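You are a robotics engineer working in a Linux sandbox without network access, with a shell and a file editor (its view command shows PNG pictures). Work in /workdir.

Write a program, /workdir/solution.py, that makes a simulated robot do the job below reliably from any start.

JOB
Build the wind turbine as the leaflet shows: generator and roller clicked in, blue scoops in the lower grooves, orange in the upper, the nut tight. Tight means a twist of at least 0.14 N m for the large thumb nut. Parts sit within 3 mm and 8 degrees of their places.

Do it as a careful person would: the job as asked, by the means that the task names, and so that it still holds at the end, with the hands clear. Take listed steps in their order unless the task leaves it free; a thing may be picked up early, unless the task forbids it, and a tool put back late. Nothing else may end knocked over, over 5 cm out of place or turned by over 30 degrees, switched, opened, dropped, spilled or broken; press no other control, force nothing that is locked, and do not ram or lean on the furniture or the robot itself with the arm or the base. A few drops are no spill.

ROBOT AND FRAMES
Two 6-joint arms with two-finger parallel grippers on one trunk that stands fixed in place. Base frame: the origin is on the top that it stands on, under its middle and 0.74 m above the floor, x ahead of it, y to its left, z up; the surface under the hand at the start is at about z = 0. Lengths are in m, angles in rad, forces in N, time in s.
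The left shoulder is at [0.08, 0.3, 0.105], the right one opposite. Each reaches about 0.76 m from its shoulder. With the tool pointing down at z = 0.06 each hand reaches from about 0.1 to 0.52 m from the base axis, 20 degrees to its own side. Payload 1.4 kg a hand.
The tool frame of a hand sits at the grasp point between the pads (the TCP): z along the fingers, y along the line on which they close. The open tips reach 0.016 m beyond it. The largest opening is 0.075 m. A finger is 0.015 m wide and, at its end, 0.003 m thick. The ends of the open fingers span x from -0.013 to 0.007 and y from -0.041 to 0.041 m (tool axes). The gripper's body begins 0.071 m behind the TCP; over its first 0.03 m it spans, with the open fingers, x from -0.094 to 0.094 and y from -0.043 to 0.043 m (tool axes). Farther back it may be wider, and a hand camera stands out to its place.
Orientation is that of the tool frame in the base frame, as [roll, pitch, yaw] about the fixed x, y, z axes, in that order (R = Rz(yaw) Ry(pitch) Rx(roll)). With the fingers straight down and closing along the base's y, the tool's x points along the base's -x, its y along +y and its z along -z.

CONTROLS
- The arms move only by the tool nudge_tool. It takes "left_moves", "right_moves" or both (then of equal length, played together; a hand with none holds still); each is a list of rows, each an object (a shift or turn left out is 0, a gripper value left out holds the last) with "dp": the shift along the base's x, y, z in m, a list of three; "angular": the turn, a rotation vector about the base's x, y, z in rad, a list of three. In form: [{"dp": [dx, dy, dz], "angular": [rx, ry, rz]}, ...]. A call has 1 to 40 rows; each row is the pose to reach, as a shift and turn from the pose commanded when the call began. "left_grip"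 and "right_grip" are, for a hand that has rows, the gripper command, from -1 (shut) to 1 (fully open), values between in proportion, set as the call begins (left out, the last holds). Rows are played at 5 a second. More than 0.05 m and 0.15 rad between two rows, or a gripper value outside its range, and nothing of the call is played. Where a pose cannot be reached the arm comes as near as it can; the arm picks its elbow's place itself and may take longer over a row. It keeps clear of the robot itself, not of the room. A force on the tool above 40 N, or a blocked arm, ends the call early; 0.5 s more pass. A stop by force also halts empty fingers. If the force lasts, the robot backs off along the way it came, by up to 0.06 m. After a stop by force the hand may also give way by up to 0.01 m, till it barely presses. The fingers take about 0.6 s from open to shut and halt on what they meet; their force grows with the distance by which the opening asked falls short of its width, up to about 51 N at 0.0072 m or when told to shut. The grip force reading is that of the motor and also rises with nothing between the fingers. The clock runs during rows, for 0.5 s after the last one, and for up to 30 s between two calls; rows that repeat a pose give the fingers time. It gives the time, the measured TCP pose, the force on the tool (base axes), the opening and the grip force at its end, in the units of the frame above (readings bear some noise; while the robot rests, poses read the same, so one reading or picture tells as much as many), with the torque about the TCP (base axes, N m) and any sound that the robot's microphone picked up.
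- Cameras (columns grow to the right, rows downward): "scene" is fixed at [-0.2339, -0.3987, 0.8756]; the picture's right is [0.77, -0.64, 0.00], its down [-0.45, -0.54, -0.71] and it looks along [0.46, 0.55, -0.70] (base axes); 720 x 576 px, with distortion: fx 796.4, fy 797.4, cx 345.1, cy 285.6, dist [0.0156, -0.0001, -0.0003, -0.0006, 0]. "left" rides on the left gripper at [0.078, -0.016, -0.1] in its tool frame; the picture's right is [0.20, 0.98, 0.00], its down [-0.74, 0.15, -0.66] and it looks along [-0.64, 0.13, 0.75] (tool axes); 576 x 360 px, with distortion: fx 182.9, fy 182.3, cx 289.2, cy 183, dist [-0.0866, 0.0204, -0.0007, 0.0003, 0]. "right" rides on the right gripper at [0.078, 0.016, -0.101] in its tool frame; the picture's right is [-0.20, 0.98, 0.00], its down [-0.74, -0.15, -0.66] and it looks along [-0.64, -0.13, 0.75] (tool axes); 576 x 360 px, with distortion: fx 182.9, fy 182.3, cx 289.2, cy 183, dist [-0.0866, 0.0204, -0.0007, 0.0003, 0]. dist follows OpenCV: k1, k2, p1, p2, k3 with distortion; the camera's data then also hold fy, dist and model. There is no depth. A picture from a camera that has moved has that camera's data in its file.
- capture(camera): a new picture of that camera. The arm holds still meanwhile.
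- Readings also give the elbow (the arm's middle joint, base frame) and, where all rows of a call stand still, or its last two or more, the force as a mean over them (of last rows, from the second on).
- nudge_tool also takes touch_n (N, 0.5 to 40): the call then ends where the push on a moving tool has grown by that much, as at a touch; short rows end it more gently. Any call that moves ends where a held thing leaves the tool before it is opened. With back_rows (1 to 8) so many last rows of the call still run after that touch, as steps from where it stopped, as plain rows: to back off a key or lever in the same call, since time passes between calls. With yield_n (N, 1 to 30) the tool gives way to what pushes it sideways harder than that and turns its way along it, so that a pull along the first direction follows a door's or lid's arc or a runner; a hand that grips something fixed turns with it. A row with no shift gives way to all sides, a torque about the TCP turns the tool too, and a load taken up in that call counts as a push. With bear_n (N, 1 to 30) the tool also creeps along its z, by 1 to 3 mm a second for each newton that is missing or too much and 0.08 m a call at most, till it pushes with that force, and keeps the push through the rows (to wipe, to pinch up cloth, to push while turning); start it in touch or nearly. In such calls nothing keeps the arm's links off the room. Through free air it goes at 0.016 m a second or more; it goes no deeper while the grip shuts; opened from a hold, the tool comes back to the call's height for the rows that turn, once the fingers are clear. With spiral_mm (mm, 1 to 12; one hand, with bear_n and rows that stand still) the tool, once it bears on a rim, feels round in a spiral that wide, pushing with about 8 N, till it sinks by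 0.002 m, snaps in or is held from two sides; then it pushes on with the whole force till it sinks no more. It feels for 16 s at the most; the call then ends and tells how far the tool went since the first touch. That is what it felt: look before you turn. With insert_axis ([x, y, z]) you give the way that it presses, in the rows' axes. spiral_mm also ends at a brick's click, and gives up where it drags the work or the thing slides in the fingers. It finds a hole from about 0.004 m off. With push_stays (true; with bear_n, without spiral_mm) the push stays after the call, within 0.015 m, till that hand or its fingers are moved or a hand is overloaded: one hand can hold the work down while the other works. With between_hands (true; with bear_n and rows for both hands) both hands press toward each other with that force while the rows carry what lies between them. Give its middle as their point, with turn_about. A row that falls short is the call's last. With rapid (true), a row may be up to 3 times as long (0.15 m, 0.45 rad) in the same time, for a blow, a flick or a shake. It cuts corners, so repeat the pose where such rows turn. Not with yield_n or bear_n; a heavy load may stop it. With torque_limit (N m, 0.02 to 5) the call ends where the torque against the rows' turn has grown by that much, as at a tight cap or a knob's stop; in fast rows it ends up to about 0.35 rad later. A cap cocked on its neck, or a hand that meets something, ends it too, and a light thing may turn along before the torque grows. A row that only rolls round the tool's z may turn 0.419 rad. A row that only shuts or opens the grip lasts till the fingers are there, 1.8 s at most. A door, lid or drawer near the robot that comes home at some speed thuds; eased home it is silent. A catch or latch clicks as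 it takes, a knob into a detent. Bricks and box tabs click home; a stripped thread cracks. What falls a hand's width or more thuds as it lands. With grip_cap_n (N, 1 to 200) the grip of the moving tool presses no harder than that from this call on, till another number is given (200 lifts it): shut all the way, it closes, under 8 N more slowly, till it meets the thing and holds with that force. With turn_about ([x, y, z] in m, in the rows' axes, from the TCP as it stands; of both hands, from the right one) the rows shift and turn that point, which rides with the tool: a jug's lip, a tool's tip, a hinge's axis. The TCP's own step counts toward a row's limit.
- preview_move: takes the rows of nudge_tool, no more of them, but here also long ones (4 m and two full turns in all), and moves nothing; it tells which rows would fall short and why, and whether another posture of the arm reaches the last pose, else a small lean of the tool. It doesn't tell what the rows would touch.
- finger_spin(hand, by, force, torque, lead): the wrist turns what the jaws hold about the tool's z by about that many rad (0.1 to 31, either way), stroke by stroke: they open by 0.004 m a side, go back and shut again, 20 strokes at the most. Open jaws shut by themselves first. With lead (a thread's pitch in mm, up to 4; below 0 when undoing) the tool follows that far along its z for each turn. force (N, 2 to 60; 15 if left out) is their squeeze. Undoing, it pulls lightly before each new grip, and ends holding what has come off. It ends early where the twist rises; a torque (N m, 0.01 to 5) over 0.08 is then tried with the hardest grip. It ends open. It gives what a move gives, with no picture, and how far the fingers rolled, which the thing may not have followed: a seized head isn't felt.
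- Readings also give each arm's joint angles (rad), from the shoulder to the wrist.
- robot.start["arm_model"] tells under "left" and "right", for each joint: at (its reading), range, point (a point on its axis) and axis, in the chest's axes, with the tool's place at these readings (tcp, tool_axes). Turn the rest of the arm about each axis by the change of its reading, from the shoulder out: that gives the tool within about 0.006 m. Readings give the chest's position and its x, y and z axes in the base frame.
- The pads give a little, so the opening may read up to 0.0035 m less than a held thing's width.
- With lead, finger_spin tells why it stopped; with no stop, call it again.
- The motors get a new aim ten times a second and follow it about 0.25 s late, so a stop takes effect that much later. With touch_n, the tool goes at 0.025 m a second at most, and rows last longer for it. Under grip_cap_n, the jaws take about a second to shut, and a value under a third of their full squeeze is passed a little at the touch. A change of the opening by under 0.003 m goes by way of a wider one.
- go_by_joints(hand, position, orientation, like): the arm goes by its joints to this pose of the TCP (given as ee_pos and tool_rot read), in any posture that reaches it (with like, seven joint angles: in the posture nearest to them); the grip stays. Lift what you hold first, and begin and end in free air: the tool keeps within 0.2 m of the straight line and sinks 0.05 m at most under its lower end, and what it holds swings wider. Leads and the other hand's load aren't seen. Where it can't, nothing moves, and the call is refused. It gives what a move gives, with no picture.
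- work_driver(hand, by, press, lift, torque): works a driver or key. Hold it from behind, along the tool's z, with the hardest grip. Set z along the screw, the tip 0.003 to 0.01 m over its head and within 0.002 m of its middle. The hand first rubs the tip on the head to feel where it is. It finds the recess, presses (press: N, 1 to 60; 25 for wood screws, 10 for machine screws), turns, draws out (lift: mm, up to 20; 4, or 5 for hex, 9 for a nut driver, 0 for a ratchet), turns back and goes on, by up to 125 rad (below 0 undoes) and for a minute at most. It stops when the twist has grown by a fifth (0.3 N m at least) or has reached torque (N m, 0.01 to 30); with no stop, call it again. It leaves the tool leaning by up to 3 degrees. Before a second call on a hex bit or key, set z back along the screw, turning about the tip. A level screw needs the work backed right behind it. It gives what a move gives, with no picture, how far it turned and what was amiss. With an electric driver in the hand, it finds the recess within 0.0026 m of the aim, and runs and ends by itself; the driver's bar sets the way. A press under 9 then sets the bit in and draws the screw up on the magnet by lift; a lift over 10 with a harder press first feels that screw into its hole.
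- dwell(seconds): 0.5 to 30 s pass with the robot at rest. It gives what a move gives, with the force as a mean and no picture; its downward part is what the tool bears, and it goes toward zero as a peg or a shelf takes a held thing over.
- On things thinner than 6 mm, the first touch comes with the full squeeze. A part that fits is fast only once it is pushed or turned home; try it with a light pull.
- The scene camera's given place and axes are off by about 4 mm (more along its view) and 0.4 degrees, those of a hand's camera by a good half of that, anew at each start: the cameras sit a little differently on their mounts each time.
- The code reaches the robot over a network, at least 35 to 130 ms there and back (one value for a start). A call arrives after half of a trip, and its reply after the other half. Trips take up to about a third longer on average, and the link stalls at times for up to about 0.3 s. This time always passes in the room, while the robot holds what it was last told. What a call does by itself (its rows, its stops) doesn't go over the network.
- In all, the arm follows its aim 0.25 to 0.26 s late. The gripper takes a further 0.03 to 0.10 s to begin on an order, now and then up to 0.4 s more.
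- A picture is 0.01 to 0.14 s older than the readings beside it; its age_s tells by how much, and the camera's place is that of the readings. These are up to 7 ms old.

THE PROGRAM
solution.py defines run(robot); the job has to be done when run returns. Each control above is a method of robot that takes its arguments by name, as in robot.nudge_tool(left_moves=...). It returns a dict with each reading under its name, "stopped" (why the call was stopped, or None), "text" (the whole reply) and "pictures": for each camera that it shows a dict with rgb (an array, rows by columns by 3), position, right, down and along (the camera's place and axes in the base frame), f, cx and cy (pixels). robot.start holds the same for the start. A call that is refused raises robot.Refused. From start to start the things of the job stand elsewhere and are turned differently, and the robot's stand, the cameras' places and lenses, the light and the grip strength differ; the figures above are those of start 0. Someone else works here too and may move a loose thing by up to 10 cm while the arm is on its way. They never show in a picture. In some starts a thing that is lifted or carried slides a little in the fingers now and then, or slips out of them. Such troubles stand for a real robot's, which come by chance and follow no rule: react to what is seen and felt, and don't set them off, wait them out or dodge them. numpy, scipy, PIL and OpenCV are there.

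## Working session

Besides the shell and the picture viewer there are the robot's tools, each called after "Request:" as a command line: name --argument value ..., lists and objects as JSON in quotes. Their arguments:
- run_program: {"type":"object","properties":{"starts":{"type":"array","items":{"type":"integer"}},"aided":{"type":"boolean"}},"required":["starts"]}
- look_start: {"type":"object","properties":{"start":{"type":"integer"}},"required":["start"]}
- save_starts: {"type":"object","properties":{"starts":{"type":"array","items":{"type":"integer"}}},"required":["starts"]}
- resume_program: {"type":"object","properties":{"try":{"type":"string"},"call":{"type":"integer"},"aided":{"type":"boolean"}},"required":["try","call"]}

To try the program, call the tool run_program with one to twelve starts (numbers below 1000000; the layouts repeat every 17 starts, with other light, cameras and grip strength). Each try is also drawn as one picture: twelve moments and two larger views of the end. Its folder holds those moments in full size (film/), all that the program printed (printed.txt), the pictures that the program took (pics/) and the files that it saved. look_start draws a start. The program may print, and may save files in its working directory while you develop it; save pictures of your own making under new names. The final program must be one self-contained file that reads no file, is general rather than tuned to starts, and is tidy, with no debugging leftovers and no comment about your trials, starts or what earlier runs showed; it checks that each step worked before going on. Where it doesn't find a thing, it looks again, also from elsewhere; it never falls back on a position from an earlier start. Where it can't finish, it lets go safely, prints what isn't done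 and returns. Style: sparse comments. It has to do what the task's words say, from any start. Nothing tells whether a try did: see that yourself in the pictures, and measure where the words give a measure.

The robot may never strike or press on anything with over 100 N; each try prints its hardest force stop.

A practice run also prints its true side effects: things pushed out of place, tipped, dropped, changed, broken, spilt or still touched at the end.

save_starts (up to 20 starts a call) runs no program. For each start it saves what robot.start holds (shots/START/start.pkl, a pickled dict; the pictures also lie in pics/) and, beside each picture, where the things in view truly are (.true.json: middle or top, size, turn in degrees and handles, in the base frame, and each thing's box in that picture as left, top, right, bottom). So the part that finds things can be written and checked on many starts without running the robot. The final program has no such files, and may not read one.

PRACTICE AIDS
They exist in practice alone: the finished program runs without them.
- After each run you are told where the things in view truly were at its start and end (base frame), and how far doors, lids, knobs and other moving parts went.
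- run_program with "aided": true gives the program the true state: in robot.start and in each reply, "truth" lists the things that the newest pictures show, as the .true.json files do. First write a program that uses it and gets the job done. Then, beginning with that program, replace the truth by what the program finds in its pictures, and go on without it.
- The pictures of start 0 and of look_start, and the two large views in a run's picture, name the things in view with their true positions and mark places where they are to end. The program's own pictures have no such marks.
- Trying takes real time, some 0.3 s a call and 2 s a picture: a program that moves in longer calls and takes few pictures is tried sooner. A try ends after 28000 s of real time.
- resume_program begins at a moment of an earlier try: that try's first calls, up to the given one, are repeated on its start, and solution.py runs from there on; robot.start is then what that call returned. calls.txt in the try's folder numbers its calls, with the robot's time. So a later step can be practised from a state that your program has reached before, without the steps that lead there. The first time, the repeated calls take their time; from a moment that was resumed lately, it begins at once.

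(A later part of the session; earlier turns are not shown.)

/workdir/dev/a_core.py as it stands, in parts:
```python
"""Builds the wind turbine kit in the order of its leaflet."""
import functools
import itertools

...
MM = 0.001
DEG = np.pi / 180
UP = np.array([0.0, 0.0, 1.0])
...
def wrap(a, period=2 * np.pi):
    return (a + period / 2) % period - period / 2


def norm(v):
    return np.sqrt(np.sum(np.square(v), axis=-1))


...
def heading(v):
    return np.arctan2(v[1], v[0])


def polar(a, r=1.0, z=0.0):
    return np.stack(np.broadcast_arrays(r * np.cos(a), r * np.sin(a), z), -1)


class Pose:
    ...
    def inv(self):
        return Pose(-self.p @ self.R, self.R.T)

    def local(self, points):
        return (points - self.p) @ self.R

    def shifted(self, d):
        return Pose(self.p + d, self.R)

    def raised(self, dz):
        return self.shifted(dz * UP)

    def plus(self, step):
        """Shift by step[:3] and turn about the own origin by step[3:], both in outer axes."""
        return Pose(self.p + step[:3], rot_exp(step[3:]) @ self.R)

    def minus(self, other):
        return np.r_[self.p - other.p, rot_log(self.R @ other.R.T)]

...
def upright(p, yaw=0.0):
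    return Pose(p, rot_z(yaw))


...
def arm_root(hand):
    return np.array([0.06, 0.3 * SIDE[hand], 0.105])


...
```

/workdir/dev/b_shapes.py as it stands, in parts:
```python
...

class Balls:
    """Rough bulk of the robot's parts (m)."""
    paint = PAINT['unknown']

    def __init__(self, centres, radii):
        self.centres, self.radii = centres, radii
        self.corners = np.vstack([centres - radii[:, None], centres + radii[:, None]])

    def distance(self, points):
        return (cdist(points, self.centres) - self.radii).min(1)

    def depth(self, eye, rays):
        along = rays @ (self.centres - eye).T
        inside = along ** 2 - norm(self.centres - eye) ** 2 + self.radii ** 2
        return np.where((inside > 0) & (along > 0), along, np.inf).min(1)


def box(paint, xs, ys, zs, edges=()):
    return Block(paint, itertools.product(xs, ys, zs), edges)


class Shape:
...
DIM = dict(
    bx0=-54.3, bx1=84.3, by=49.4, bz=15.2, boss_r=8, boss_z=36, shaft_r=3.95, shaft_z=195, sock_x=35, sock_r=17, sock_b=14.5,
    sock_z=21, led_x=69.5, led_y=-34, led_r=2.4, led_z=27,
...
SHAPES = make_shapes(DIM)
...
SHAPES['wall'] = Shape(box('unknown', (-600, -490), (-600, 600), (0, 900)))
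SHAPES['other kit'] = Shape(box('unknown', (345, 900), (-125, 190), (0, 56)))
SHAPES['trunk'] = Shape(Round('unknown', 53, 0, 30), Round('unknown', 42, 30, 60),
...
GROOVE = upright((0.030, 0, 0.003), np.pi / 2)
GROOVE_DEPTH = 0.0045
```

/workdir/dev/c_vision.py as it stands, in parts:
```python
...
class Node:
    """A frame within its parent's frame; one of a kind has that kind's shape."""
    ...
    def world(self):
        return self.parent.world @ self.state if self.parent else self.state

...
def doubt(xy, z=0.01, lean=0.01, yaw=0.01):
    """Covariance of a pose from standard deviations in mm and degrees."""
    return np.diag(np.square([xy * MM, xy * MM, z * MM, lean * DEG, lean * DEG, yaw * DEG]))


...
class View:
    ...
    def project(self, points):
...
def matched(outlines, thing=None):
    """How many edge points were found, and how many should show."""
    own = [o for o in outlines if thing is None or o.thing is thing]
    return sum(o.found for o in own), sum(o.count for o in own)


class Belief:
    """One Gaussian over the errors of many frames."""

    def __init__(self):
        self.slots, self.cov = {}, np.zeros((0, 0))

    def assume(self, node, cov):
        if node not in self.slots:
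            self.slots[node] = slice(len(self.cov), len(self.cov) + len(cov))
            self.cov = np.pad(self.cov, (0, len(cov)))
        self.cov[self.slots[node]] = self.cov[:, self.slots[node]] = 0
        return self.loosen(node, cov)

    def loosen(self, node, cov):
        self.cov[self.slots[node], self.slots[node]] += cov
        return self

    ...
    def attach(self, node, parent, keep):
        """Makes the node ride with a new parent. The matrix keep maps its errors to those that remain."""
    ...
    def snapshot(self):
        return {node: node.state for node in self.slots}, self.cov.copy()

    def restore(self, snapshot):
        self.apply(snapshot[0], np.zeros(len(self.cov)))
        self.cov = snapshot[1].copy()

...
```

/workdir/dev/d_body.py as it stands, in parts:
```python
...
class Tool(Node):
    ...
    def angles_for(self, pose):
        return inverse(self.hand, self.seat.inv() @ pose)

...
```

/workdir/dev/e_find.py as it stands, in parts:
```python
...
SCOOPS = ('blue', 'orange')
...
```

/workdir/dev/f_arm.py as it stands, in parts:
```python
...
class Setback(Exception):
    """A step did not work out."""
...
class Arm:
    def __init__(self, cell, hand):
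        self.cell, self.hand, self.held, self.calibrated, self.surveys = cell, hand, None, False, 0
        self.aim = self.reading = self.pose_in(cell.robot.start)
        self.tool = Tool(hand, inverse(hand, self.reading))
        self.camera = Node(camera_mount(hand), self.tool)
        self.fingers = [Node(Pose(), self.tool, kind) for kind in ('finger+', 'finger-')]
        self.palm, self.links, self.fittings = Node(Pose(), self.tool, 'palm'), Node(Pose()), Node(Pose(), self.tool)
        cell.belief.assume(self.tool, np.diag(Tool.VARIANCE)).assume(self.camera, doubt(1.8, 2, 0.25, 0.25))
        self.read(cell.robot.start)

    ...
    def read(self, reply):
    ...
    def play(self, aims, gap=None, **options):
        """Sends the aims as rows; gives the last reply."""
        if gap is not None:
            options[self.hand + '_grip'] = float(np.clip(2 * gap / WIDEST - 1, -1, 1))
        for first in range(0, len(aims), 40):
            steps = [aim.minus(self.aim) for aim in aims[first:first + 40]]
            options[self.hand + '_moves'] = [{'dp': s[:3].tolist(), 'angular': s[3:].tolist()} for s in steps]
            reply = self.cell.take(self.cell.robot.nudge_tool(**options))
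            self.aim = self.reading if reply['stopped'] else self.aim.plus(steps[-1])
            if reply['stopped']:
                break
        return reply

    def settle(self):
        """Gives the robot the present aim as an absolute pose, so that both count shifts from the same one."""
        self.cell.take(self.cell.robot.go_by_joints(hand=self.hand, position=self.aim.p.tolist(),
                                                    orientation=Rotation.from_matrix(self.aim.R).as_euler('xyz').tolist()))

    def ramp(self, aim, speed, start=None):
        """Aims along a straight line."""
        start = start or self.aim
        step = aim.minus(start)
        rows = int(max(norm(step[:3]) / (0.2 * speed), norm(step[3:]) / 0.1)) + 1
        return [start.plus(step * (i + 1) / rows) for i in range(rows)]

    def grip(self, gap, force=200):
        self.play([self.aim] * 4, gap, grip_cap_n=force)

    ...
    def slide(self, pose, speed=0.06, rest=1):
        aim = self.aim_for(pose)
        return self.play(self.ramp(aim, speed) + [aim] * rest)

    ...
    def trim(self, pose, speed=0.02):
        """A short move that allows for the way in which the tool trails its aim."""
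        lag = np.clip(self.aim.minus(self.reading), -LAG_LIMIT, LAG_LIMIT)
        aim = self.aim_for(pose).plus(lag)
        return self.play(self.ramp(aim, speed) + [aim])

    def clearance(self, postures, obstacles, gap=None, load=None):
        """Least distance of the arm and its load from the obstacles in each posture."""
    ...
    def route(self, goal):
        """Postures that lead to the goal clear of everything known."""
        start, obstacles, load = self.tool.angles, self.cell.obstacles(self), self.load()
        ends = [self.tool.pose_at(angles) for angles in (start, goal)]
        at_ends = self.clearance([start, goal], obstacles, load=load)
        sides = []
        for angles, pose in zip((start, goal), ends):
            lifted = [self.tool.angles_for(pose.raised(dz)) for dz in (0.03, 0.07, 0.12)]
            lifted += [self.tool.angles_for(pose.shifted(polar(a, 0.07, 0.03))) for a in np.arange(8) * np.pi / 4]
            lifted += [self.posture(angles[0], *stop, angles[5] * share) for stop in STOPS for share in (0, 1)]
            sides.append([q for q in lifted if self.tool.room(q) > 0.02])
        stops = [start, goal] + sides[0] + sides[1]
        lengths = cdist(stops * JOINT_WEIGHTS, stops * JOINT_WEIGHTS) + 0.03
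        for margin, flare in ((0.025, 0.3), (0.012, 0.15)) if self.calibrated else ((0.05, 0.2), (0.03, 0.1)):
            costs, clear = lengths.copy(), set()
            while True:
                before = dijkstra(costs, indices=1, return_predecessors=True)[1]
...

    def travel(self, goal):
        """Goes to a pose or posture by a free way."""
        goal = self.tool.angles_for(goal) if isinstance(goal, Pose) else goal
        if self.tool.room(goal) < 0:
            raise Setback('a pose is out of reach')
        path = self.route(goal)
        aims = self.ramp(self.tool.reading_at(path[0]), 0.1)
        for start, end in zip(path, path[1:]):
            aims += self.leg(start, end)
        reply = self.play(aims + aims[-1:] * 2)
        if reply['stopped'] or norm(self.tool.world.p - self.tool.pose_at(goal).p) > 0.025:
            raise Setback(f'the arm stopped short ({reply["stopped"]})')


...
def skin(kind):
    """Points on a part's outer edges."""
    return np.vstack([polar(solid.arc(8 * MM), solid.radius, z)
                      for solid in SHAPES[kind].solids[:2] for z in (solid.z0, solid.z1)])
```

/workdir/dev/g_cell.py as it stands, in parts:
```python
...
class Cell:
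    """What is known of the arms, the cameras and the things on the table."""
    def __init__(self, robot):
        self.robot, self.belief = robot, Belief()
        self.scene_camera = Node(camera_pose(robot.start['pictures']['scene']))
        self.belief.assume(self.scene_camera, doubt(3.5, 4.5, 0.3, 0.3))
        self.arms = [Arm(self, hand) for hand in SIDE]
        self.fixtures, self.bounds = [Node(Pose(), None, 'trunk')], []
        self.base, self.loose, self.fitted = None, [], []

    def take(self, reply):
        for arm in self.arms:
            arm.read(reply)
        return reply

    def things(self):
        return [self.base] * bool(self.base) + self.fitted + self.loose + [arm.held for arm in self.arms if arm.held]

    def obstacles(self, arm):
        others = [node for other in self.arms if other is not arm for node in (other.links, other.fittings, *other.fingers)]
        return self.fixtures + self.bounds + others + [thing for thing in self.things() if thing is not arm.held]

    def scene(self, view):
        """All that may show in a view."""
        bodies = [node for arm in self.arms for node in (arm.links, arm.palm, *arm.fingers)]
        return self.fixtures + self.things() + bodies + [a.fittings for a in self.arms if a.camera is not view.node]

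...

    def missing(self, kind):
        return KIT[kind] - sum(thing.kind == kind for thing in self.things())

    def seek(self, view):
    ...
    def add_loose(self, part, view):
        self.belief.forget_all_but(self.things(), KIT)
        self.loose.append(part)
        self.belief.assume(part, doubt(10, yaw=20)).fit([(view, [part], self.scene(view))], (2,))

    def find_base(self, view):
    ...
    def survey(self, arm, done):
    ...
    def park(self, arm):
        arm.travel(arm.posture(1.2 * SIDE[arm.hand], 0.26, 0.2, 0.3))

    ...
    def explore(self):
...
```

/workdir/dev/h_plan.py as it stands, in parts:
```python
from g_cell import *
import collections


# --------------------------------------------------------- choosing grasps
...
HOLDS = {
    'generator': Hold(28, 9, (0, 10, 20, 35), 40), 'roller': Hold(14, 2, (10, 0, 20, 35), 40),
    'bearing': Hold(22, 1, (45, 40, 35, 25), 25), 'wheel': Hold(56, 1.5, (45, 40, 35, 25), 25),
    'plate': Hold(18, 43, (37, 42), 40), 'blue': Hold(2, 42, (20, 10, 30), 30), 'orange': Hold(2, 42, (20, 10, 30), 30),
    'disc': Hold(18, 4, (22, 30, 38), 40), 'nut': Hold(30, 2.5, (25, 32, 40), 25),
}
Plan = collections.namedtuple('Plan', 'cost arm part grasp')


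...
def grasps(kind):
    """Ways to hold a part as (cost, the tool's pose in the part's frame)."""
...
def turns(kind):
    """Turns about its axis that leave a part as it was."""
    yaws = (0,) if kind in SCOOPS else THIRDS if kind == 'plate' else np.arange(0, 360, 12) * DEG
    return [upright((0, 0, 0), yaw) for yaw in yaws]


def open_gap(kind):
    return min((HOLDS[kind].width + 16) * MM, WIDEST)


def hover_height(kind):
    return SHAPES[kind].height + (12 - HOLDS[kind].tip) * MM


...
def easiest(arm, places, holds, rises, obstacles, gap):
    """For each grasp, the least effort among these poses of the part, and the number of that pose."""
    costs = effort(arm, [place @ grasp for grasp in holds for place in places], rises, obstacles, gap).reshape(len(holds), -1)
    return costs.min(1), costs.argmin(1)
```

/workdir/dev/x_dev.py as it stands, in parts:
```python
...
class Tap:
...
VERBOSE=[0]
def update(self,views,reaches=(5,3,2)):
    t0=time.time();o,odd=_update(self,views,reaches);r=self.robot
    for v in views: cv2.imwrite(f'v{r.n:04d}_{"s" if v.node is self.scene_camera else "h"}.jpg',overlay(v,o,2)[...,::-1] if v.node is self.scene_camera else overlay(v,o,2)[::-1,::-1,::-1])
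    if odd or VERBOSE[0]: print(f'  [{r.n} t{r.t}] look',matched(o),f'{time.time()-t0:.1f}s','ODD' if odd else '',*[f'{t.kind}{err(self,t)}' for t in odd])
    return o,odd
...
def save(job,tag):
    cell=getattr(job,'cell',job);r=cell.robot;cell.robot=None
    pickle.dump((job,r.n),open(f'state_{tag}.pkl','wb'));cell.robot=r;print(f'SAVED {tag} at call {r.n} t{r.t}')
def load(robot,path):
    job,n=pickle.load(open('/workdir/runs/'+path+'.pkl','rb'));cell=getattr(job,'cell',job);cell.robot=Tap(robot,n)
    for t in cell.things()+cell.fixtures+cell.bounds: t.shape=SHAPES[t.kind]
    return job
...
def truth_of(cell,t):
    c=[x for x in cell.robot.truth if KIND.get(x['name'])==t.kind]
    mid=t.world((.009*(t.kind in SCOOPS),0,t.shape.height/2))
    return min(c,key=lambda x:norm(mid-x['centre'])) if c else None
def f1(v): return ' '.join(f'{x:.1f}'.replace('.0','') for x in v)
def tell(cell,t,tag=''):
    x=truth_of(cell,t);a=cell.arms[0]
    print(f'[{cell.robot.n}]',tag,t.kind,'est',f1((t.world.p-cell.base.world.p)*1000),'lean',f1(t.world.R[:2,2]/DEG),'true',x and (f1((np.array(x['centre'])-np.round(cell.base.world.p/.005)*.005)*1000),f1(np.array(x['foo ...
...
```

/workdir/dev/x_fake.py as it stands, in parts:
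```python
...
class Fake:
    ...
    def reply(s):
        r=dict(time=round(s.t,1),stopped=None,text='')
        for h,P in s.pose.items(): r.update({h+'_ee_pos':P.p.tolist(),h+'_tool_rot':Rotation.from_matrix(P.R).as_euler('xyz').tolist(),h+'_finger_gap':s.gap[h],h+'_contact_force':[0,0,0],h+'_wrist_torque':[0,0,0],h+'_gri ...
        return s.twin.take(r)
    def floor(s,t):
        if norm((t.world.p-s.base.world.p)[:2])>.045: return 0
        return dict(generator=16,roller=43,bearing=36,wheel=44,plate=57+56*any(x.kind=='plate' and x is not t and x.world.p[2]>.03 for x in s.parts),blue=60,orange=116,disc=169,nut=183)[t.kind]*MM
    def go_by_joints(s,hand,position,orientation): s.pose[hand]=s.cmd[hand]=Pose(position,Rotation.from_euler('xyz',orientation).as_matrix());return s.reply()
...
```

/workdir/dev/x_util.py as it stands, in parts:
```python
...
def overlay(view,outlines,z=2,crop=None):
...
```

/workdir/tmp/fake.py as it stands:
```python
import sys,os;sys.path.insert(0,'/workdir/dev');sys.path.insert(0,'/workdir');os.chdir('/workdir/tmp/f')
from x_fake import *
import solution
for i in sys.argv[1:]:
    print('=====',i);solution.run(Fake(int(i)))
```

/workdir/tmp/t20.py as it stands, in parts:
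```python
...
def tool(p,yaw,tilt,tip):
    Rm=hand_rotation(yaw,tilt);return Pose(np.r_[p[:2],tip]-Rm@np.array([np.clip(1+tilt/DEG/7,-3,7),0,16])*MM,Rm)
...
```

Request:
resume_program --try "020_start2" --call 294 --aided true

```text
start 2: the program crashed; ended at 341 s after 2 calls; force stops 0; side effects: turbine scoop01 is still touched; picture: runs/021_start2/film.png
truly, at the start (base frame, m): ball bearing middle [0.453, 0.048, 0.004], turned -138.0 degrees; drive wheel middle [0.301, 0.447, 0.007], turned 47.0 degrees; rotor plate middle [0.43, 0.562, 0.028], turned 43.0 degrees; blue scoop middle [0.215, 0.33, 0.026], turned -89.0 degrees; blue scoop middle [0.299, 0.136, 0.026], turned -77.0 degrees; blue scoop middle [0.243, 0.107, 0.026], turned 19.0 degrees; rotor plate middle [0.447, 0.313, 0.028], turned 71.0 degrees; orange scoop middle [0.186, 0.186, 0.026], turned -130.0 degrees; orange scoop middle [0.356, 0.008, 0.026], turned 7.0 degrees; orange scoop middle [0.225, -0.073, 0.026], turned -73.0 degrees; rotor disc middle [0.148, 0.512, 0.007], turned -154.0 degrees; generator middle [0.386, 0.423, 0.018], turned 70.0 degrees; drive roller middle [0.235, 0.19, 0.006], turned -129.0 degrees; large thumb nut middle [0.392, 0.088, 0.008], turned -149.0 degrees; axle keeper middle [0.395, -0.22, 0.005], turned -90.0 degrees; buggy chassis middle [0.455, -0.41, 0.028], turned -90.0 degrees
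truly, at the end (base frame, m): rotor plate middle [0.345, 0.275, 0.086], turned 21.0 degrees; blue scoop middle [0.406, 0.305, 0.111], turned 35.0 degrees; blue scoop middle [0.243, 0.107, 0.026], turned 19.0 degrees; rotor plate middle [0.345, 0.275, 0.142], turned 155.0 degrees; orange scoop middle [0.186, 0.186, 0.026], turned -130.0 degrees; orange scoop middle [0.356, 0.008, 0.026], turned 7.0 degrees; orange scoop middle [0.225, -0.073, 0.026], turned -73.0 degrees; rotor disc middle [0.148, 0.512, 0.007], turned -154.0 degrees; generator middle [0.345, 0.24, 0.034], turned 25.0 degrees; large thumb nut middle [0.392, 0.088, 0.008], turned -149.0 degrees; turbine leaflet middle [0.639, 0.215, 0.133], turned -88.0 degrees; buggy chassis middle [0.455, -0.41, 0.028], turned -90.0 degrees; roof panel middle [0.485, -0.588, 0.014], turned -90.0 degrees; wheel axle middle [0.285, -0.21, 0.022], turned -90.0 degrees; bumper middle [0.395, -0.105, 0.007], turned -90.0 degrees; axle keeper middle [0.395, -0.22, 0.005], turned -90.0 degrees
Traceback (most recent call last):
  File "solution.py", line 8, in run
    L.travel(goal(18));say('hover')
    ~~~~~~~~^^^^^^^^^^
  File "/workdir/dev/f_arm.py", line 175, in travel
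    raise Setback(f'the arm stopped short ({reply["stopped"]})')
f_arm.Setback: the arm stopped short (None)
```

```bash
cd /workdir; cat > tmp/mont.py <<'E'
import sys,glob
from PIL import Image,ImageDraw
run=glob.glob(f'/workdir/runs/{sys.argv[1]}_*')[0];ns=sys.argv[2:];C=min(len(ns),3)
o=Image.new('RGB',(480*C,480*((len(ns)+2)//3)))
for k,n in enumerate(ns):
    a=Image.open(f'{run}/v{int(n):04d}_h.jpg');o.paste(a.crop((390,260,770,640)).resize((480,480),Image.LANCZOS),(k%3*480,k//3*480));ImageDraw.Draw(o).text((k%3*480+4,k//3*480+4),n,fill='yellow')
o.save('/workdir/tmp/a.png')
E
python3 tmp/mont.py 021 297 303 306 312 321 325
```

```text
Traceback (most recent call last):
  File "/workdir/tmp/mont.py", line 6, in <module>
    a=Image.open(f'{run}/v{int(n):04d}_h.jpg');o.paste(a.crop((390,260,770,640)).resize((480,480),Image.LANCZOS),(k%3*480,k//3*480));ImageDraw.Draw(o).text((k%3*480+4,k//3*480+4),n,fill='yellow')
FileNotFoundError: [Errno 2] No such file or directory: '/workdir/runs/021_start2/v0297_h.jpg'
```

View /workdir/tmp/a.png

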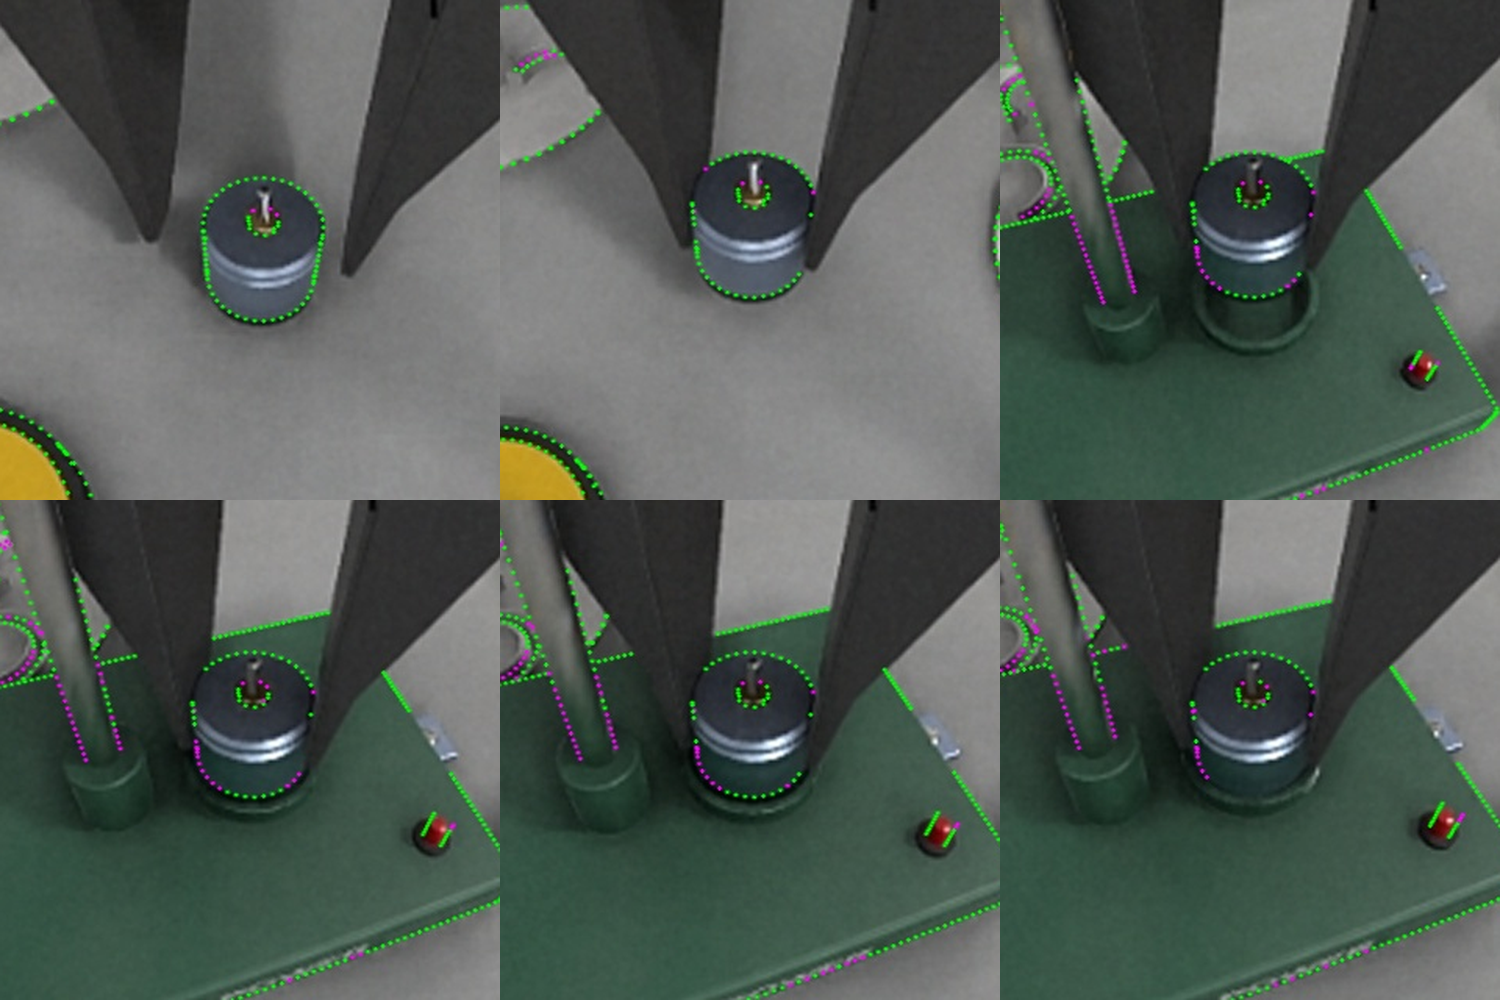

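```bash
cd /workdir; python3 - <<'E'
s=open('dev/a_core.py').read()
s=s.replace("import functools\n","import collections\nimport functools\n")
open('dev/a_core.py','w').write(s)
s=open('dev/b_shapes.py').read()
s=s.replace('''class Balls:''','''class Clutter(Block):
    """A region that is taken up by other things, except round the places where parts have stood."""

    def __init__(self, *sides):
        super().__init__('unknown', itertools.product(*sides))
        self.clearings = [np.zeros(2)]

    def distance(self, points):
        return np.maximum(super().distance(points), 0.05 - cdist(points[:, :2], self.clearings).min(1))


class Balls:''')
s=s.replace("Shape(box('unknown', (345, 900), (-125, 190), (0, 56)))","Shape(Clutter((345, 900), (-125, 190), (0, 56)))")
s=s.replace("boss_z=36","boss_z=37")
open('dev/b_shapes.py','w').write(s)

s=open('dev/f_arm.py').read()
s=s.replace("pose.shifted(polar(a, 0.07, 0.03))) for a in np.arange(8) * np.pi / 4]","pose.shifted(polar(pose.yaw + a, 0.07, 0.03))) for a in np.arange(8) * np.pi / 4]")
s=s.replace("""            self.aim = self.reading if reply['stopped'] else self.aim.plus(steps[-1])
            if reply['stopped']:
                break
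""","""            if reply['stopped']:
                self.aim, self.settled = self.reading, False
                break
            self.aim = self.aim.plus(steps[-1])
""").replace("""                                                    orientation=Rotation.from_matrix(self.aim.R).as_euler('xyz').tolist()))
""","""                                                    orientation=Rotation.from_matrix(self.aim.R).as_euler('xyz').tolist()))
        self.settled = True
""").replace("""        self.aim = self.reading = self.pose_in""","""        self.settled = False
        self.aim = self.reading = self.pose_in""")
s=s.replace("""    def travel(self, goal):""","""    def travel(self, goal):""").replace("""        reply = self.play(aims + aims[-1:] * 2)
        if reply['stopped'] or""","""        reply = self.play(aims + aims[-1:] * 2)
        if not reply['stopped'] and not self.settled:
            self.settle()
        if reply['stopped'] or""")
open('dev/f_arm.py','w').write(s)

s=open('dev/g_cell.py').read()
s=s.replace("""        self.base, self.loose, self.fitted = None, [], []
""","""        self.base, self.loose, self.fitted, self.clicks = None, [], [], 0
""").replace("""            arm.read(reply)
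        return reply""","""            arm.read(reply)
        for line in reply['text'].splitlines():
            if line.startswith('heard'):
                self.clicks += line.count('snap') - line.count('pop')
        return reply""")
a=s.index("    def update(");b=s.index("    def missing(")
s=s[:a]+'''    def sightings(self, views, things):
        return [(view, things, self.scene(view)) for view in views]

    def update(self, views, reaches=(5, 3, 2)):
        """Brings the belief in line with the views; gives the outlines, and the things that are not where expected."""
        things, before = self.things(), self.belief.snapshot()
        outlines = self.belief.fit(self.sightings(views, things), reaches)
        odd = [thing for thing in things if not agrees(outlines, thing, 0.45)]
        if odd:
            self.belief.restore(before)
            outlines = self.belief.fit(self.sightings(views, [thing for thing in things if thing not in odd]), reaches)
        for part in self.loose:
            self.belief.loosen(part, doubt(0.15, 0, 0, 0.5))
        return outlines, odd

    def look(self, *views, reaches=(5, 3, 2)):
        """Updates the belief, gives up loose parts that have gone, and seeks the missing ones."""
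        outlines, odd = self.update(views, reaches)
        for part in set(odd) & set(self.loose):
            again = Belief().assume(part, doubt(4, yaw=15)).fit(self.sightings(views, [part]), (6, 3, 2))
            self.belief.assume(part, doubt(2, yaw=8))
            if not agrees(again, part, 0.65):
                self.loose.remove(part)
        for view in views:
            self.seek(view)
        return outlines

'''+s[b:]
s=s.replace("""        self.loose.append(part)
        self.belief.assume(part, doubt(10""","""        self.loose.append(part)
        SHAPES['other kit'].solids[0].clearings.append(self.base.world.local(part.world.p)[:2])
        self.belief.assume(part, doubt(10""")
open('dev/g_cell.py','w').write(s)
s=open('dev/c_vision.py').read()
s=s.replace('''class Belief:''','''def agrees(outlines, thing, share):
    """Whether this share of the thing's edges was found, or too little of it shows to tell."""
    found, count = matched(outlines, thing)
    return count < 10 or found >= share * count


class Belief:''')
open('dev/c_vision.py','w').write(s)

s=open('dev/h_plan.py').read()
s=s.replace("import collections\n","").replace("Plan = collections.namedtuple('Plan', 'cost arm part grasp')\n","Plan = collections.namedtuple('Plan', 'cost arm part grasp spot')\n")
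s+='''

def free_spots(cell, kind, without, count=10):
    """Places on the table that have room for a part and lie well within the reach of the building arm."""
    root = arm_root(cell.arms[0].hand) * (1, 1, 0)
    spots = np.array([root + polar(a, r, 0.01) for a in np.arange(-80, 81, 5) * DEG for r in np.arange(0.22, 0.47, 0.03)])
    room = np.min([solid.distance(thing.world.local(spots)) for thing in cell.fixtures + cell.bounds + cell.things()
                   if thing is not without for solid in thing.shape.solids], axis=0) - SHAPES[kind].radius
    merit = np.where(room > 0.015, np.minimum(room, 0.06) - 0.1 * norm(spots - cell.base.world.p), -np.inf)
    chosen = []
    while len(chosen) < count and np.isfinite(merit.max()):
        chosen.append(spots[merit.argmax()] * (1, 1, 0))
        merit[norm(spots - chosen[-1]) < 0.08] = -np.inf
    return chosen


def standing(kind, spots):
    """Different poses of a part on these spots."""
    span = 360 if kind in SCOOPS else 120 if kind == 'plate' else 1
    return [upright(spot, yaw) for spot in spots for yaw in np.arange(0, span, 30) * DEG]


def table_efforts(arm, part, poses, holds):
    """The least effort for each pose of a part on the table and each grasp, and the turn that goes with it."""
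    kind, obstacles = part.kind, [thing for thing in arm.cell.obstacles() if thing is not part]
    results = [easiest(arm, [pose @ turn for turn in turns(kind)], holds, (0, hover_height(kind)), obstacles, open_gap(kind))
               for pose in poses]
    return np.array([costs for costs, _ in results]), np.array([turn for _, turn in results])


def plan_fetch(cell, kind, holds, own_costs, fitting_costs):
    """The easiest way to get a part into the building hand: at once, or by way of a spot on the table."""
    builder, plans = cell.arms[0], []
    parts = [part for part in cell.loose if part.kind == kind]
    for part in parts:
        (costs,), (turn,) = table_efforts(builder, part, [part.world], holds)
        best = np.argmin(costs + own_costs + fitting_costs)
        plans.append(Plan((costs + own_costs + fitting_costs)[best], builder, part, turns(kind)[turn[best]] @ holds[best], None))
    finals = np.argsort(own_costs + fitting_costs)[:2]
    for arm, detour in zip(cell.arms, (3, 6)):
        for part in parts:
            if min(plan.cost for plan in plans) < (own_costs + fitting_costs).min() + detour + 1.5:
                break
            (costs,), (turn,) = table_efforts(arm, part, [part.world], holds)
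            firsts = [i for i in np.argsort(costs + 0.3 * own_costs)[:3] if np.isfinite(costs[i])]
            poses = standing(kind, free_spots(cell, kind, part))
            if firsts and poses:
                onward = table_efforts(builder, part, poses, [holds[i] for i in finals])[0] + (own_costs + fitting_costs)[finals]
                totals = table_efforts(arm, part, poses, [holds[i] for i in firsts])[0] + costs[firsts] + onward.min(1)[:, None]
                totals += 2 * norm([pose.p - part.world.p for pose in poses])[:, None]
                spot, first = np.unravel_index(totals.argmin(), totals.shape)
                best = firsts[first]
                plans.append(Plan(totals.min() + detour, arm, part, turns(kind)[turn[best]] @ holds[best], poses[spot]))
    plan = min(plans, key=lambda plan: plan.cost)
    if np.isinf(plan.cost):
        raise Setback(f'there is no way to grasp the {kind}')
    return plan
'''
open('dev/h_plan.py','w').write(s)
s=open('dev/g_cell.py').read()
s=s.replace('''    def obstacles(self, arm):
        others = [node for other in self.arms if other is not arm for node in (other.links, other.fittings, *other.fingers)]
        return self.fixtures + self.bounds + others + [thing for thing in self.things() if thing is not arm.held]
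''','''    def obstacles(self, arm=None):
        """All that stands on the table and, if an arm is given, the other arm."""
        others = [node for other in self.arms if arm not in (None, other) for node in (other.links, other.fittings, *other.fingers)]
        return self.fixtures + self.bounds + [self.base] * bool(self.base) + self.fitted + self.loose + others
''')
open('dev/g_cell.py','w').write(s)
E
cat > dev/i_job.py <<'E'
from h_plan import *


# ---------------------------------------------------------- handling parts

def pivoting(lever):
    """Maps the shift and turn of a pivot to those of a frame to which the lever leads from it."""
    A = np.eye(6)
    A[:3, 3:] = np.cross(np.eye(3), lever).T
    return A


def grip_doubt(part, across, down, pitch):
    """Covariance of a held part that may shift along the pads (mm) and swing between them (degrees)."""
    sway = 8 if part.kind in SCOOPS else 0.7
    axes = np.array([np.cross((0, 1, 0), part.state.R[:, 2]), (0, 1, 0), part.state.R[:, 2]]).T
    A = pivoting(part.state.p - PINCH) @ np.kron(np.eye(2), axes)
    A = A * np.r_[np.array([across, 0.2 + sway / 5, down]) * MM, np.array([sway, pitch, sway + 3]) * DEG]
    return A @ A.T


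PINCH = np.array([0, 0, 0.012])
SHAFT_TOP = 0.195
# The leaflet's steps: kind, and the height on the shaft (mm) and turn (degrees) of those that go on it.
LEAFLET = (('generator',), ('roller',), ('bearing', 37), ('wheel', 45), ('plate', 58), *[('blue',)] * 3,
           ('plate', 114, 60), *[('orange',)] * 3, ('disc', 170), ('nut', 184))
SLIDERS = ('bearing', 'wheel')


class Job:
    def __init__(self, robot):
        self.cell = Cell(robot)

    def observe(self, arm, reaches=(5, 3, 2)):
        views = self.cell.view(arm), self.cell.view()
        if arm.held:
            self.notice_slide(arm, views[0])
        return self.cell.look(*views, reaches=reaches)

    def notice_slide(self, arm, view):
        part = arm.held
        before, cov = part.state, grip_doubt(part, 2, 5, 6)
        pixels = view.project(part.world(skin(part.kind)))
        outlines = Belief().assume(part, cov).fit(self.cell.sightings([view], [part]), (10, 5, 3, 2))
        moved = norm(view.project(part.world(skin(part.kind))) - pixels).mean()
        if moved > 1.2 and agrees(outlines, part, 0.6):
            print('slid', round(moved, 1), part.state.minus(before) / np.repeat([MM, DEG], 3))
            self.cell.belief.loosen(part, cov)
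        else:
            part.state = before

    def take_over(self, arm, part, grasp):
        """The pads centre the part and line it up with themselves; along them it stays where it stood."""
        A = pivoting(grasp.inv().p - PINCH)
        keep = A @ np.diag([1, 0, 1, 0, 1, 0]) @ np.linalg.inv(A)
        self.cell.belief.attach(part, arm.tool, keep)
        part.state = grasp.inv().plus(keep @ part.state.minus(grasp.inv()))
        self.cell.belief.loosen(part, grip_doubt(part, 0.6, 0.4, 1.5))
        self.cell.loose.remove(part)
        arm.held = part

    def pick(self, arm, part, grasp):
        cell, hold, planned = self.cell, HOLDS[part.kind], part.world
        arm.travel((part.world @ grasp).raised(hover_height(part.kind)))
        arm.grip(open_gap(part.kind))
        cell.belief.loosen(part, doubt(3, 0, 0, 15))
        self.observe(arm, (10, 5, 3, 2))
        moved = part.world.minus(planned)
        if part not in cell.loose or norm(moved[:3]) > 8 * MM or abs(moved[5]) > 12 * DEG:
            raise Setback(f'the {part.kind} is not where it was')
        arm.slide((part.world @ grasp).raised(4 * MM), 0.02)
        self.observe(arm)
        arm.trim(part.world @ grasp, 0.01)
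        off = (arm.tool.world.inv() @ part.world).minus(grasp.inv())
        arm.play([arm.aim] * 7, 0, grip_cap_n=hold.squeeze)
        print('pick off', off[:3] / MM, 'closed', (arm.tool.world.inv() @ part.world).minus(grasp.inv())[:3] / MM, 'gap', round(arm.gap / MM, 1))
        if part not in cell.loose or not max(hold.width - 3.5, 1) < arm.gap / MM < hold.width + 4.5:
            arm.grip(open_gap(part.kind))
            arm.slide(arm.tool.world.raised(0.03), 0.04)
            raise Setback(f'the fingers missed the {part.kind}')
        self.take_over(arm, part, grasp)
        arm.slide(arm.tool.world.raised(0.02), 0.04)
        self.observe(arm, (10, 5, 3, 2))

    def set_down(self, arm, poses):
        cell, part = self.cell, arm.held
        costs, turn = table_efforts(arm, part, poses, [part.state.inv()])
        best = costs.argmin()
        if np.isinf(costs.min()):
            raise Setback(f'there is no room to put down the {part.kind}')
        pose = poses[best] @ turns(part.kind)[turn[best, 0]]
        arm.travel(pose.raised(0.015) @ part.state.inv())
        self.observe(arm)
        arm.slide(pose.raised(3 * MM) @ part.state.inv(), 0.02)
        arm.trim(pose.raised(-1.5 * MM) @ part.state.inv(), 0.01)
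        part.state, part.parent, arm.held = upright(part.world.p * (1, 1, 0), part.world.yaw), None, None
        cell.loose.append(part)
        cell.belief.assume(part, doubt(3, yaw=10))
        arm.grip(open_gap(part.kind))
        arm.slide(arm.tool.world.raised(hover_height(part.kind) + 0.01), 0.03)
        self.observe(arm)

    def seats(self, kind, height=None, yaw=0):
        """The frames in which the next part of this kind may end, and how far above them it enters."""
        cell = self.cell
        if kind in SCOOPS:
            plate = [part for part in cell.fitted if part.kind == 'plate'][-1]
            grooves = [Node(turn @ GROOVE, plate) for turn in turns('plate')]
            return [groove for groove in grooves
                    if all(norm(groove.world.p - part.world.p) > 0.01 for part in cell.fitted)], GROOVE_DEPTH
        if kind == 'generator':
            parent, pose, depth = cell.base, Pose((0.035, 0, 0.016)), 5 * MM
        elif kind == 'roller':
            parent, pose, depth = cell.fitted[0], Pose((0, 0, 0.026)), 9 * MM
        else:
            parent, pose, depth = cell.base, upright(height * MM * UP, yaw * DEG), SHAFT_TOP - height * MM
        return [Node(pose @ turn, parent) for turn in turns(kind)], depth

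    def fitting_efforts(self, kind, seats, depth, holds):
        rises = (depth - 0.07 if kind in SLIDERS else 0, depth + 0.012)
        return easiest(self.cell.arms[0], [seat.world for seat in seats], holds, rises, self.cell.obstacles(), open_gap(kind) - 8 * MM)

    def fetch(self, kind, seats, depth):
        """Gets a part of this kind into the building hand, held so that it can be fitted."""
        cell = self.cell
        builder, helper = cell.arms
        own_costs, holds = zip(*grasps(kind))
        fitting_costs = self.fitting_efforts(kind, seats, depth, holds)[0]
        for _ in range(3):
            cell.survey(builder, lambda: any(part.kind == kind for part in cell.loose))
            if not any(part.kind == kind for part in cell.loose):
                raise Setback(f'no {kind} is in sight')
            plan = plan_fetch(cell, kind, holds, np.array(own_costs), fitting_costs)
            print('plan', kind, round(plan.cost, 1), plan.arm.hand, (plan.part.world.p[:2] / MM).round(), 'tilt', round(np.arccos(-plan.grasp.R[2, 2]) / DEG),
                  'arc', round(heading(plan.grasp((0.004, 0, 0.016))) / DEG), 'spot', plan.spot and (plan.spot.p / MM).round())
            if plan.arm is helper:
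                cell.park(builder)
                cell.survey(helper, lambda: helper.surveys >= 2)
            self.pick(plan.arm, plan.part, plan.grasp)
            if plan.spot is None:
                return
            self.set_down(plan.arm, [plan.spot])
            if plan.arm is helper:
                cell.park(helper)
        raise Setback(f'the {kind} could not be brought within reach')

    def over(self, seat, height):
        """The tool's pose that holds the part this high over its seat."""
        return seat.world.raised(height) @ self.cell.arms[0].held.state.inv()

    def offset(self, seat):
        return self.cell.arms[0].held.world.p - seat.world.p

    def enter(self, seat, depth):
        arm = self.cell.arms[0]
        arm.travel(self.over(seat, depth + 0.012))
        self.observe(arm, (8, 4, 2))
        arm.slide(self.over(seat, depth + 6 * MM), 0.015)
        arm.trim(self.over(seat, depth + 3 * MM), 0.01)
        self.observe(arm)
        self.note(seat, 'lined')
        arm.trim(self.over(seat, max(depth - 8 * MM, -1.5 * MM)), 0.008)
        self.note(seat, 'entered')

    def note(self, seat, tag):
        pass

    def lower(self, seat, depth):
        """Down the shaft as far as the hand can go."""
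        arm = self.cell.arms[0]
        heights = np.linspace(depth - 8 * MM, -1.5 * MM, 60)
        free = arm.clearance([arm.tool.angles_for(self.over(seat, h)) for h in heights], self.cell.obstacles(arm))
        lowest = heights[max(np.sum(np.minimum.accumulate(free) > 2 * MM) - 1, 0)]
        arm.slide(self.over(seat, lowest + 4 * MM), 0.04, 0)
        arm.trim(self.over(seat, lowest), 0.01)
        self.note(seat, 'lowered')

    def click_in(self, seat):
        cell, arm = self.cell, self.cell.arms[0]
        wanted, start = len(cell.fitted) + 1, arm.aim
        for push in np.arange(2, 13, 2) * MM:
            if cell.clicks >= wanted or arm.force[2] > 26:
                break
            arm.play(arm.ramp(start.raised(-push), 0.01) + [start.raised(-push)])
            self.note(seat, 'pressed')
        arm.play(arm.ramp(start, 0.02))

    def let_go(self, seat):
        cell, arm = self.cell, self.cell.arms[0]
        part, arm.held = arm.held, None
        part.state, part.parent = seat.state, seat.parent
        cell.fitted.append(part)
        cell.belief.assume(part, doubt(0.4, 1.5, 2, 5) if part.kind in SCOOPS else doubt(0.2, 1.5, 0.3, 5))
        arm.grip(open_gap(part.kind) - 8 * MM)
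        arm.slide(arm.tool.world.raised(hover_height(part.kind)), 0.03)
        outlines = self.observe(arm)
        print('let go', part.kind, matched(outlines, part), part.state.minus(seat.state) / np.repeat([MM, DEG], 3))

    def fit(self, kind, *place):
        cell = self.cell
        seats, depth = self.seats(kind, *place)
        self.fetch(kind, seats, depth)
        (cost,), (best,) = self.fitting_efforts(kind, seats, depth, [cell.arms[0].held.state.inv()])
        if np.isinf(cost):
            raise Setback(f'the {kind} sits badly in the fingers')
        seat = self.seat = seats[best]
        self.enter(seat, depth)
        if kind in ('generator', 'roller'):
            self.click_in(seat)
        elif kind not in SCOOPS:
            self.lower(seat, depth)
        self.let_go(seat)
E
cat >> dev/x_dev.py <<'E'
def note(self,seat,tag):
    cell=self.cell;a=cell.arms[0];part=a.held
    if cell.robot.prev!='capture' and AIDED[0]: cv2.imwrite(f'v{cell.robot.n+1:04d}_h.jpg',overlay(cell.view(a),[],2)[::-1,::-1,::-1])
    x=truth_of(cell,part);b=np.r_[wrap(cell.base.world.p[:2],.005),0];mid=part.world((.009*(part.kind in SCOOPS),0,part.shape.height/2))
    print(f'[{cell.robot.n}]',part.kind,tag,'off',f1(self.offset(seat)*1e3),*(('| err',f1((mid-b-x['centre'])*1e3),'| foot',round(x['foot_top_z'][0]*1e3),'tilt',x['tilt'],f'({part.world.lean/DEG:.1f})') if x else ()),'| lag',f1(a.aim.minus(a.reading)[:3]*1000),'| F',f1(a.force))
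Job.note=note
AIDED=[1]
E
cat > solution.py <<'E'
import sys
sys.path.insert(0,'/workdir/dev')
from x_dev import *
def run(robot):
    t0=time.time();job=Job(Tap(robot));cell=job.cell;cell.explore();save(job,'s0')
    for k,step in enumerate(LEAFLET[:-1]):
        job.fit(*step);tell(cell,cell.fitted[-1],'done');save(job,f's{k+1}');print('real',round(time.time()-t0))
E
sed -i 's/roller=43,bearing=36,wheel=44,plate=57+56/roller=42,bearing=37,wheel=45,plate=58+56/; s/blue=60,orange=116,disc=169,nut=183/blue=61,orange=117,disc=170,nut=184/' dev/x_fake.py
time python3 tmp/fake.py 1 2>&1 | cut -c1-170 | grep -v "found\|SAVED\|real\|pressed\|lined\|entered\|lowered\|done"
```

```text
===== 1
plan generator 2.9 left [ 131. -117.] tilt 10 arc -168 spot None
pick off [-0.03 -0.02  0.01] closed [-0.03 -0.02  0.01] gap 27.5
   (fake: fell -0 mm)
let go generator (77, 77) [-0.01  0.03 -0.11  0.06  0.08  0.  ]
plan roller 2.5 left [390.   8.] tilt 10 arc -144 spot None
pick off [-0.03  0.09  0.01] closed [-0.03  0.09  0.01] gap 13.5
   (fake: fell 1 mm)
let go roller (49, 49) [-0.04  0.01  0.28 -0.01 -0.04 -0.  ]
plan bearing 2.0 left [271.  67.] tilt 45 arc 60 spot None
pick off [-0.13  0.05  0.03] closed [-0.13  0.05  0.03] gap 21.5
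   (fake: fell 50 mm)
let go bearing (48, 52) [-0.07 -0.08 -1.02  0.08 -0.02 -0.  ]
plan wheel 1.3 left [156.  29.] tilt 45 arc 12 spot None
pick off [-0.04 -0.08  0.  ] closed [-0.04 -0.08  0.  ] gap 55.5
   (fake: fell 40 mm)
let go wheel (202, 204) [-0.15 -0.02 -0.14  0.21 -0.1  -0.03]
plan plate 2.1 left [413. 320.] tilt 42 arc -45 spot None
pick off [-0.03  0.2   0.01] closed [-0.03  0.2   0.01] gap 17.5
   (fake: fell -0 mm)
let go plate (368, 368) [-0.07  0.04 -0.12  0.03  0.01  0.24]
plan blue 2.8 left [263. 247.] tilt 10 arc 5 spot None
pick off [-0.03 -0.01  0.  ] closed [-0.03 -0.01  0.  ] gap 1.5
   (fake: fell -0 mm)
let go blue (50, 50) [ 0.02 -0.02 -0.2  -0.41 -0.01 -0.87]
plan blue 3.5 left [186. -72.] tilt 10 arc 5 spot None
pick off [-0.19  0.01  0.04] closed [-0.19  0.01  0.04] gap 1.5
   (fake: fell -0 mm)
let go blue (77, 79) [ 0.06  0.19  0.09  0.47  0.34 -0.16]
plan blue 3.5 left [377. -70.] tilt 30 arc 34 spot None
pick off [-0.02 -0.09  0.01] closed [-0.02 -0.09  0.01] gap 1.5
   (fake: fell -0 mm)
let go blue (80, 80) [ 0.03  0.17 -0.25  0.05  0.37  0.49]
plan plate 1.9 left [456. 149.] tilt 37 arc -135 spot None
pick off [-0.03  0.    0.01] closed [-0.03  0.    0.01] gap 17.5
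   (fake: fell 0 mm)
let go plate (352, 353) [-0.04 -0.01 -0.09 -0.14  0.    0.21]
plan orange 1.8 left [267. 332.] tilt 20 arc 0 spot None
pick off [-0.11 -0.07  0.03] closed [-0.11 -0.07  0.03] gap 1.5
   (fake: fell 0 mm)
let go orange (65, 70) [ 0.09  0.18  0.85  0.29  0.17 -3.48]
plan orange 2.5 left [ 218. -122.] tilt 20 arc -15 spot None
pick off [ 0.09  0.19 -0.04] closed [ 0.09  0.19 -0.04] gap 1.5
   (fake: fell 0 mm)
let go orange (110, 110) [-0.26 -0.03 -0.2   0.09  0.02  1.07]
plan orange 3.2 left [447. -73.] tilt 30 arc 19 spot None
pick off [-0.04  0.02  0.02] closed [-0.04  0.02  0.01] gap 1.5
   (fake: fell 0 mm)
let go orange (72, 73) [ 0.09  0.04  0.07  0.11  0.14 -0.04]
plan disc 2.7 left [207. 442.] tilt 22 arc 156 spot None
pick off [-0.02 -0.02  0.  ] closed [-0.02 -0.02  0.  ] gap 17.5
   (fake: fell 0 mm)
let go disc (165, 165) [ 0.03  0.02 -0.25  0.18  0.1  -0.03]
real	2m31.442s
user	2m14.858s
sys	0m16.574s
```

```bash
cd /workdir; python3 - <<'E'
s=open('dev/x_dev.py').read()
s=s.replace("""    for t in cell.things()+cell.fixtures+cell.bounds: t.shape=SHAPES[t.kind]""","""    SHAPES['other kit']=cell.bounds[1].shape
    for t in cell.things()+cell.fixtures+cell.bounds: t.shape=SHAPES[t.kind]""")
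open('dev/x_dev.py','w').write(s)
E
```

```text
(no output)
```

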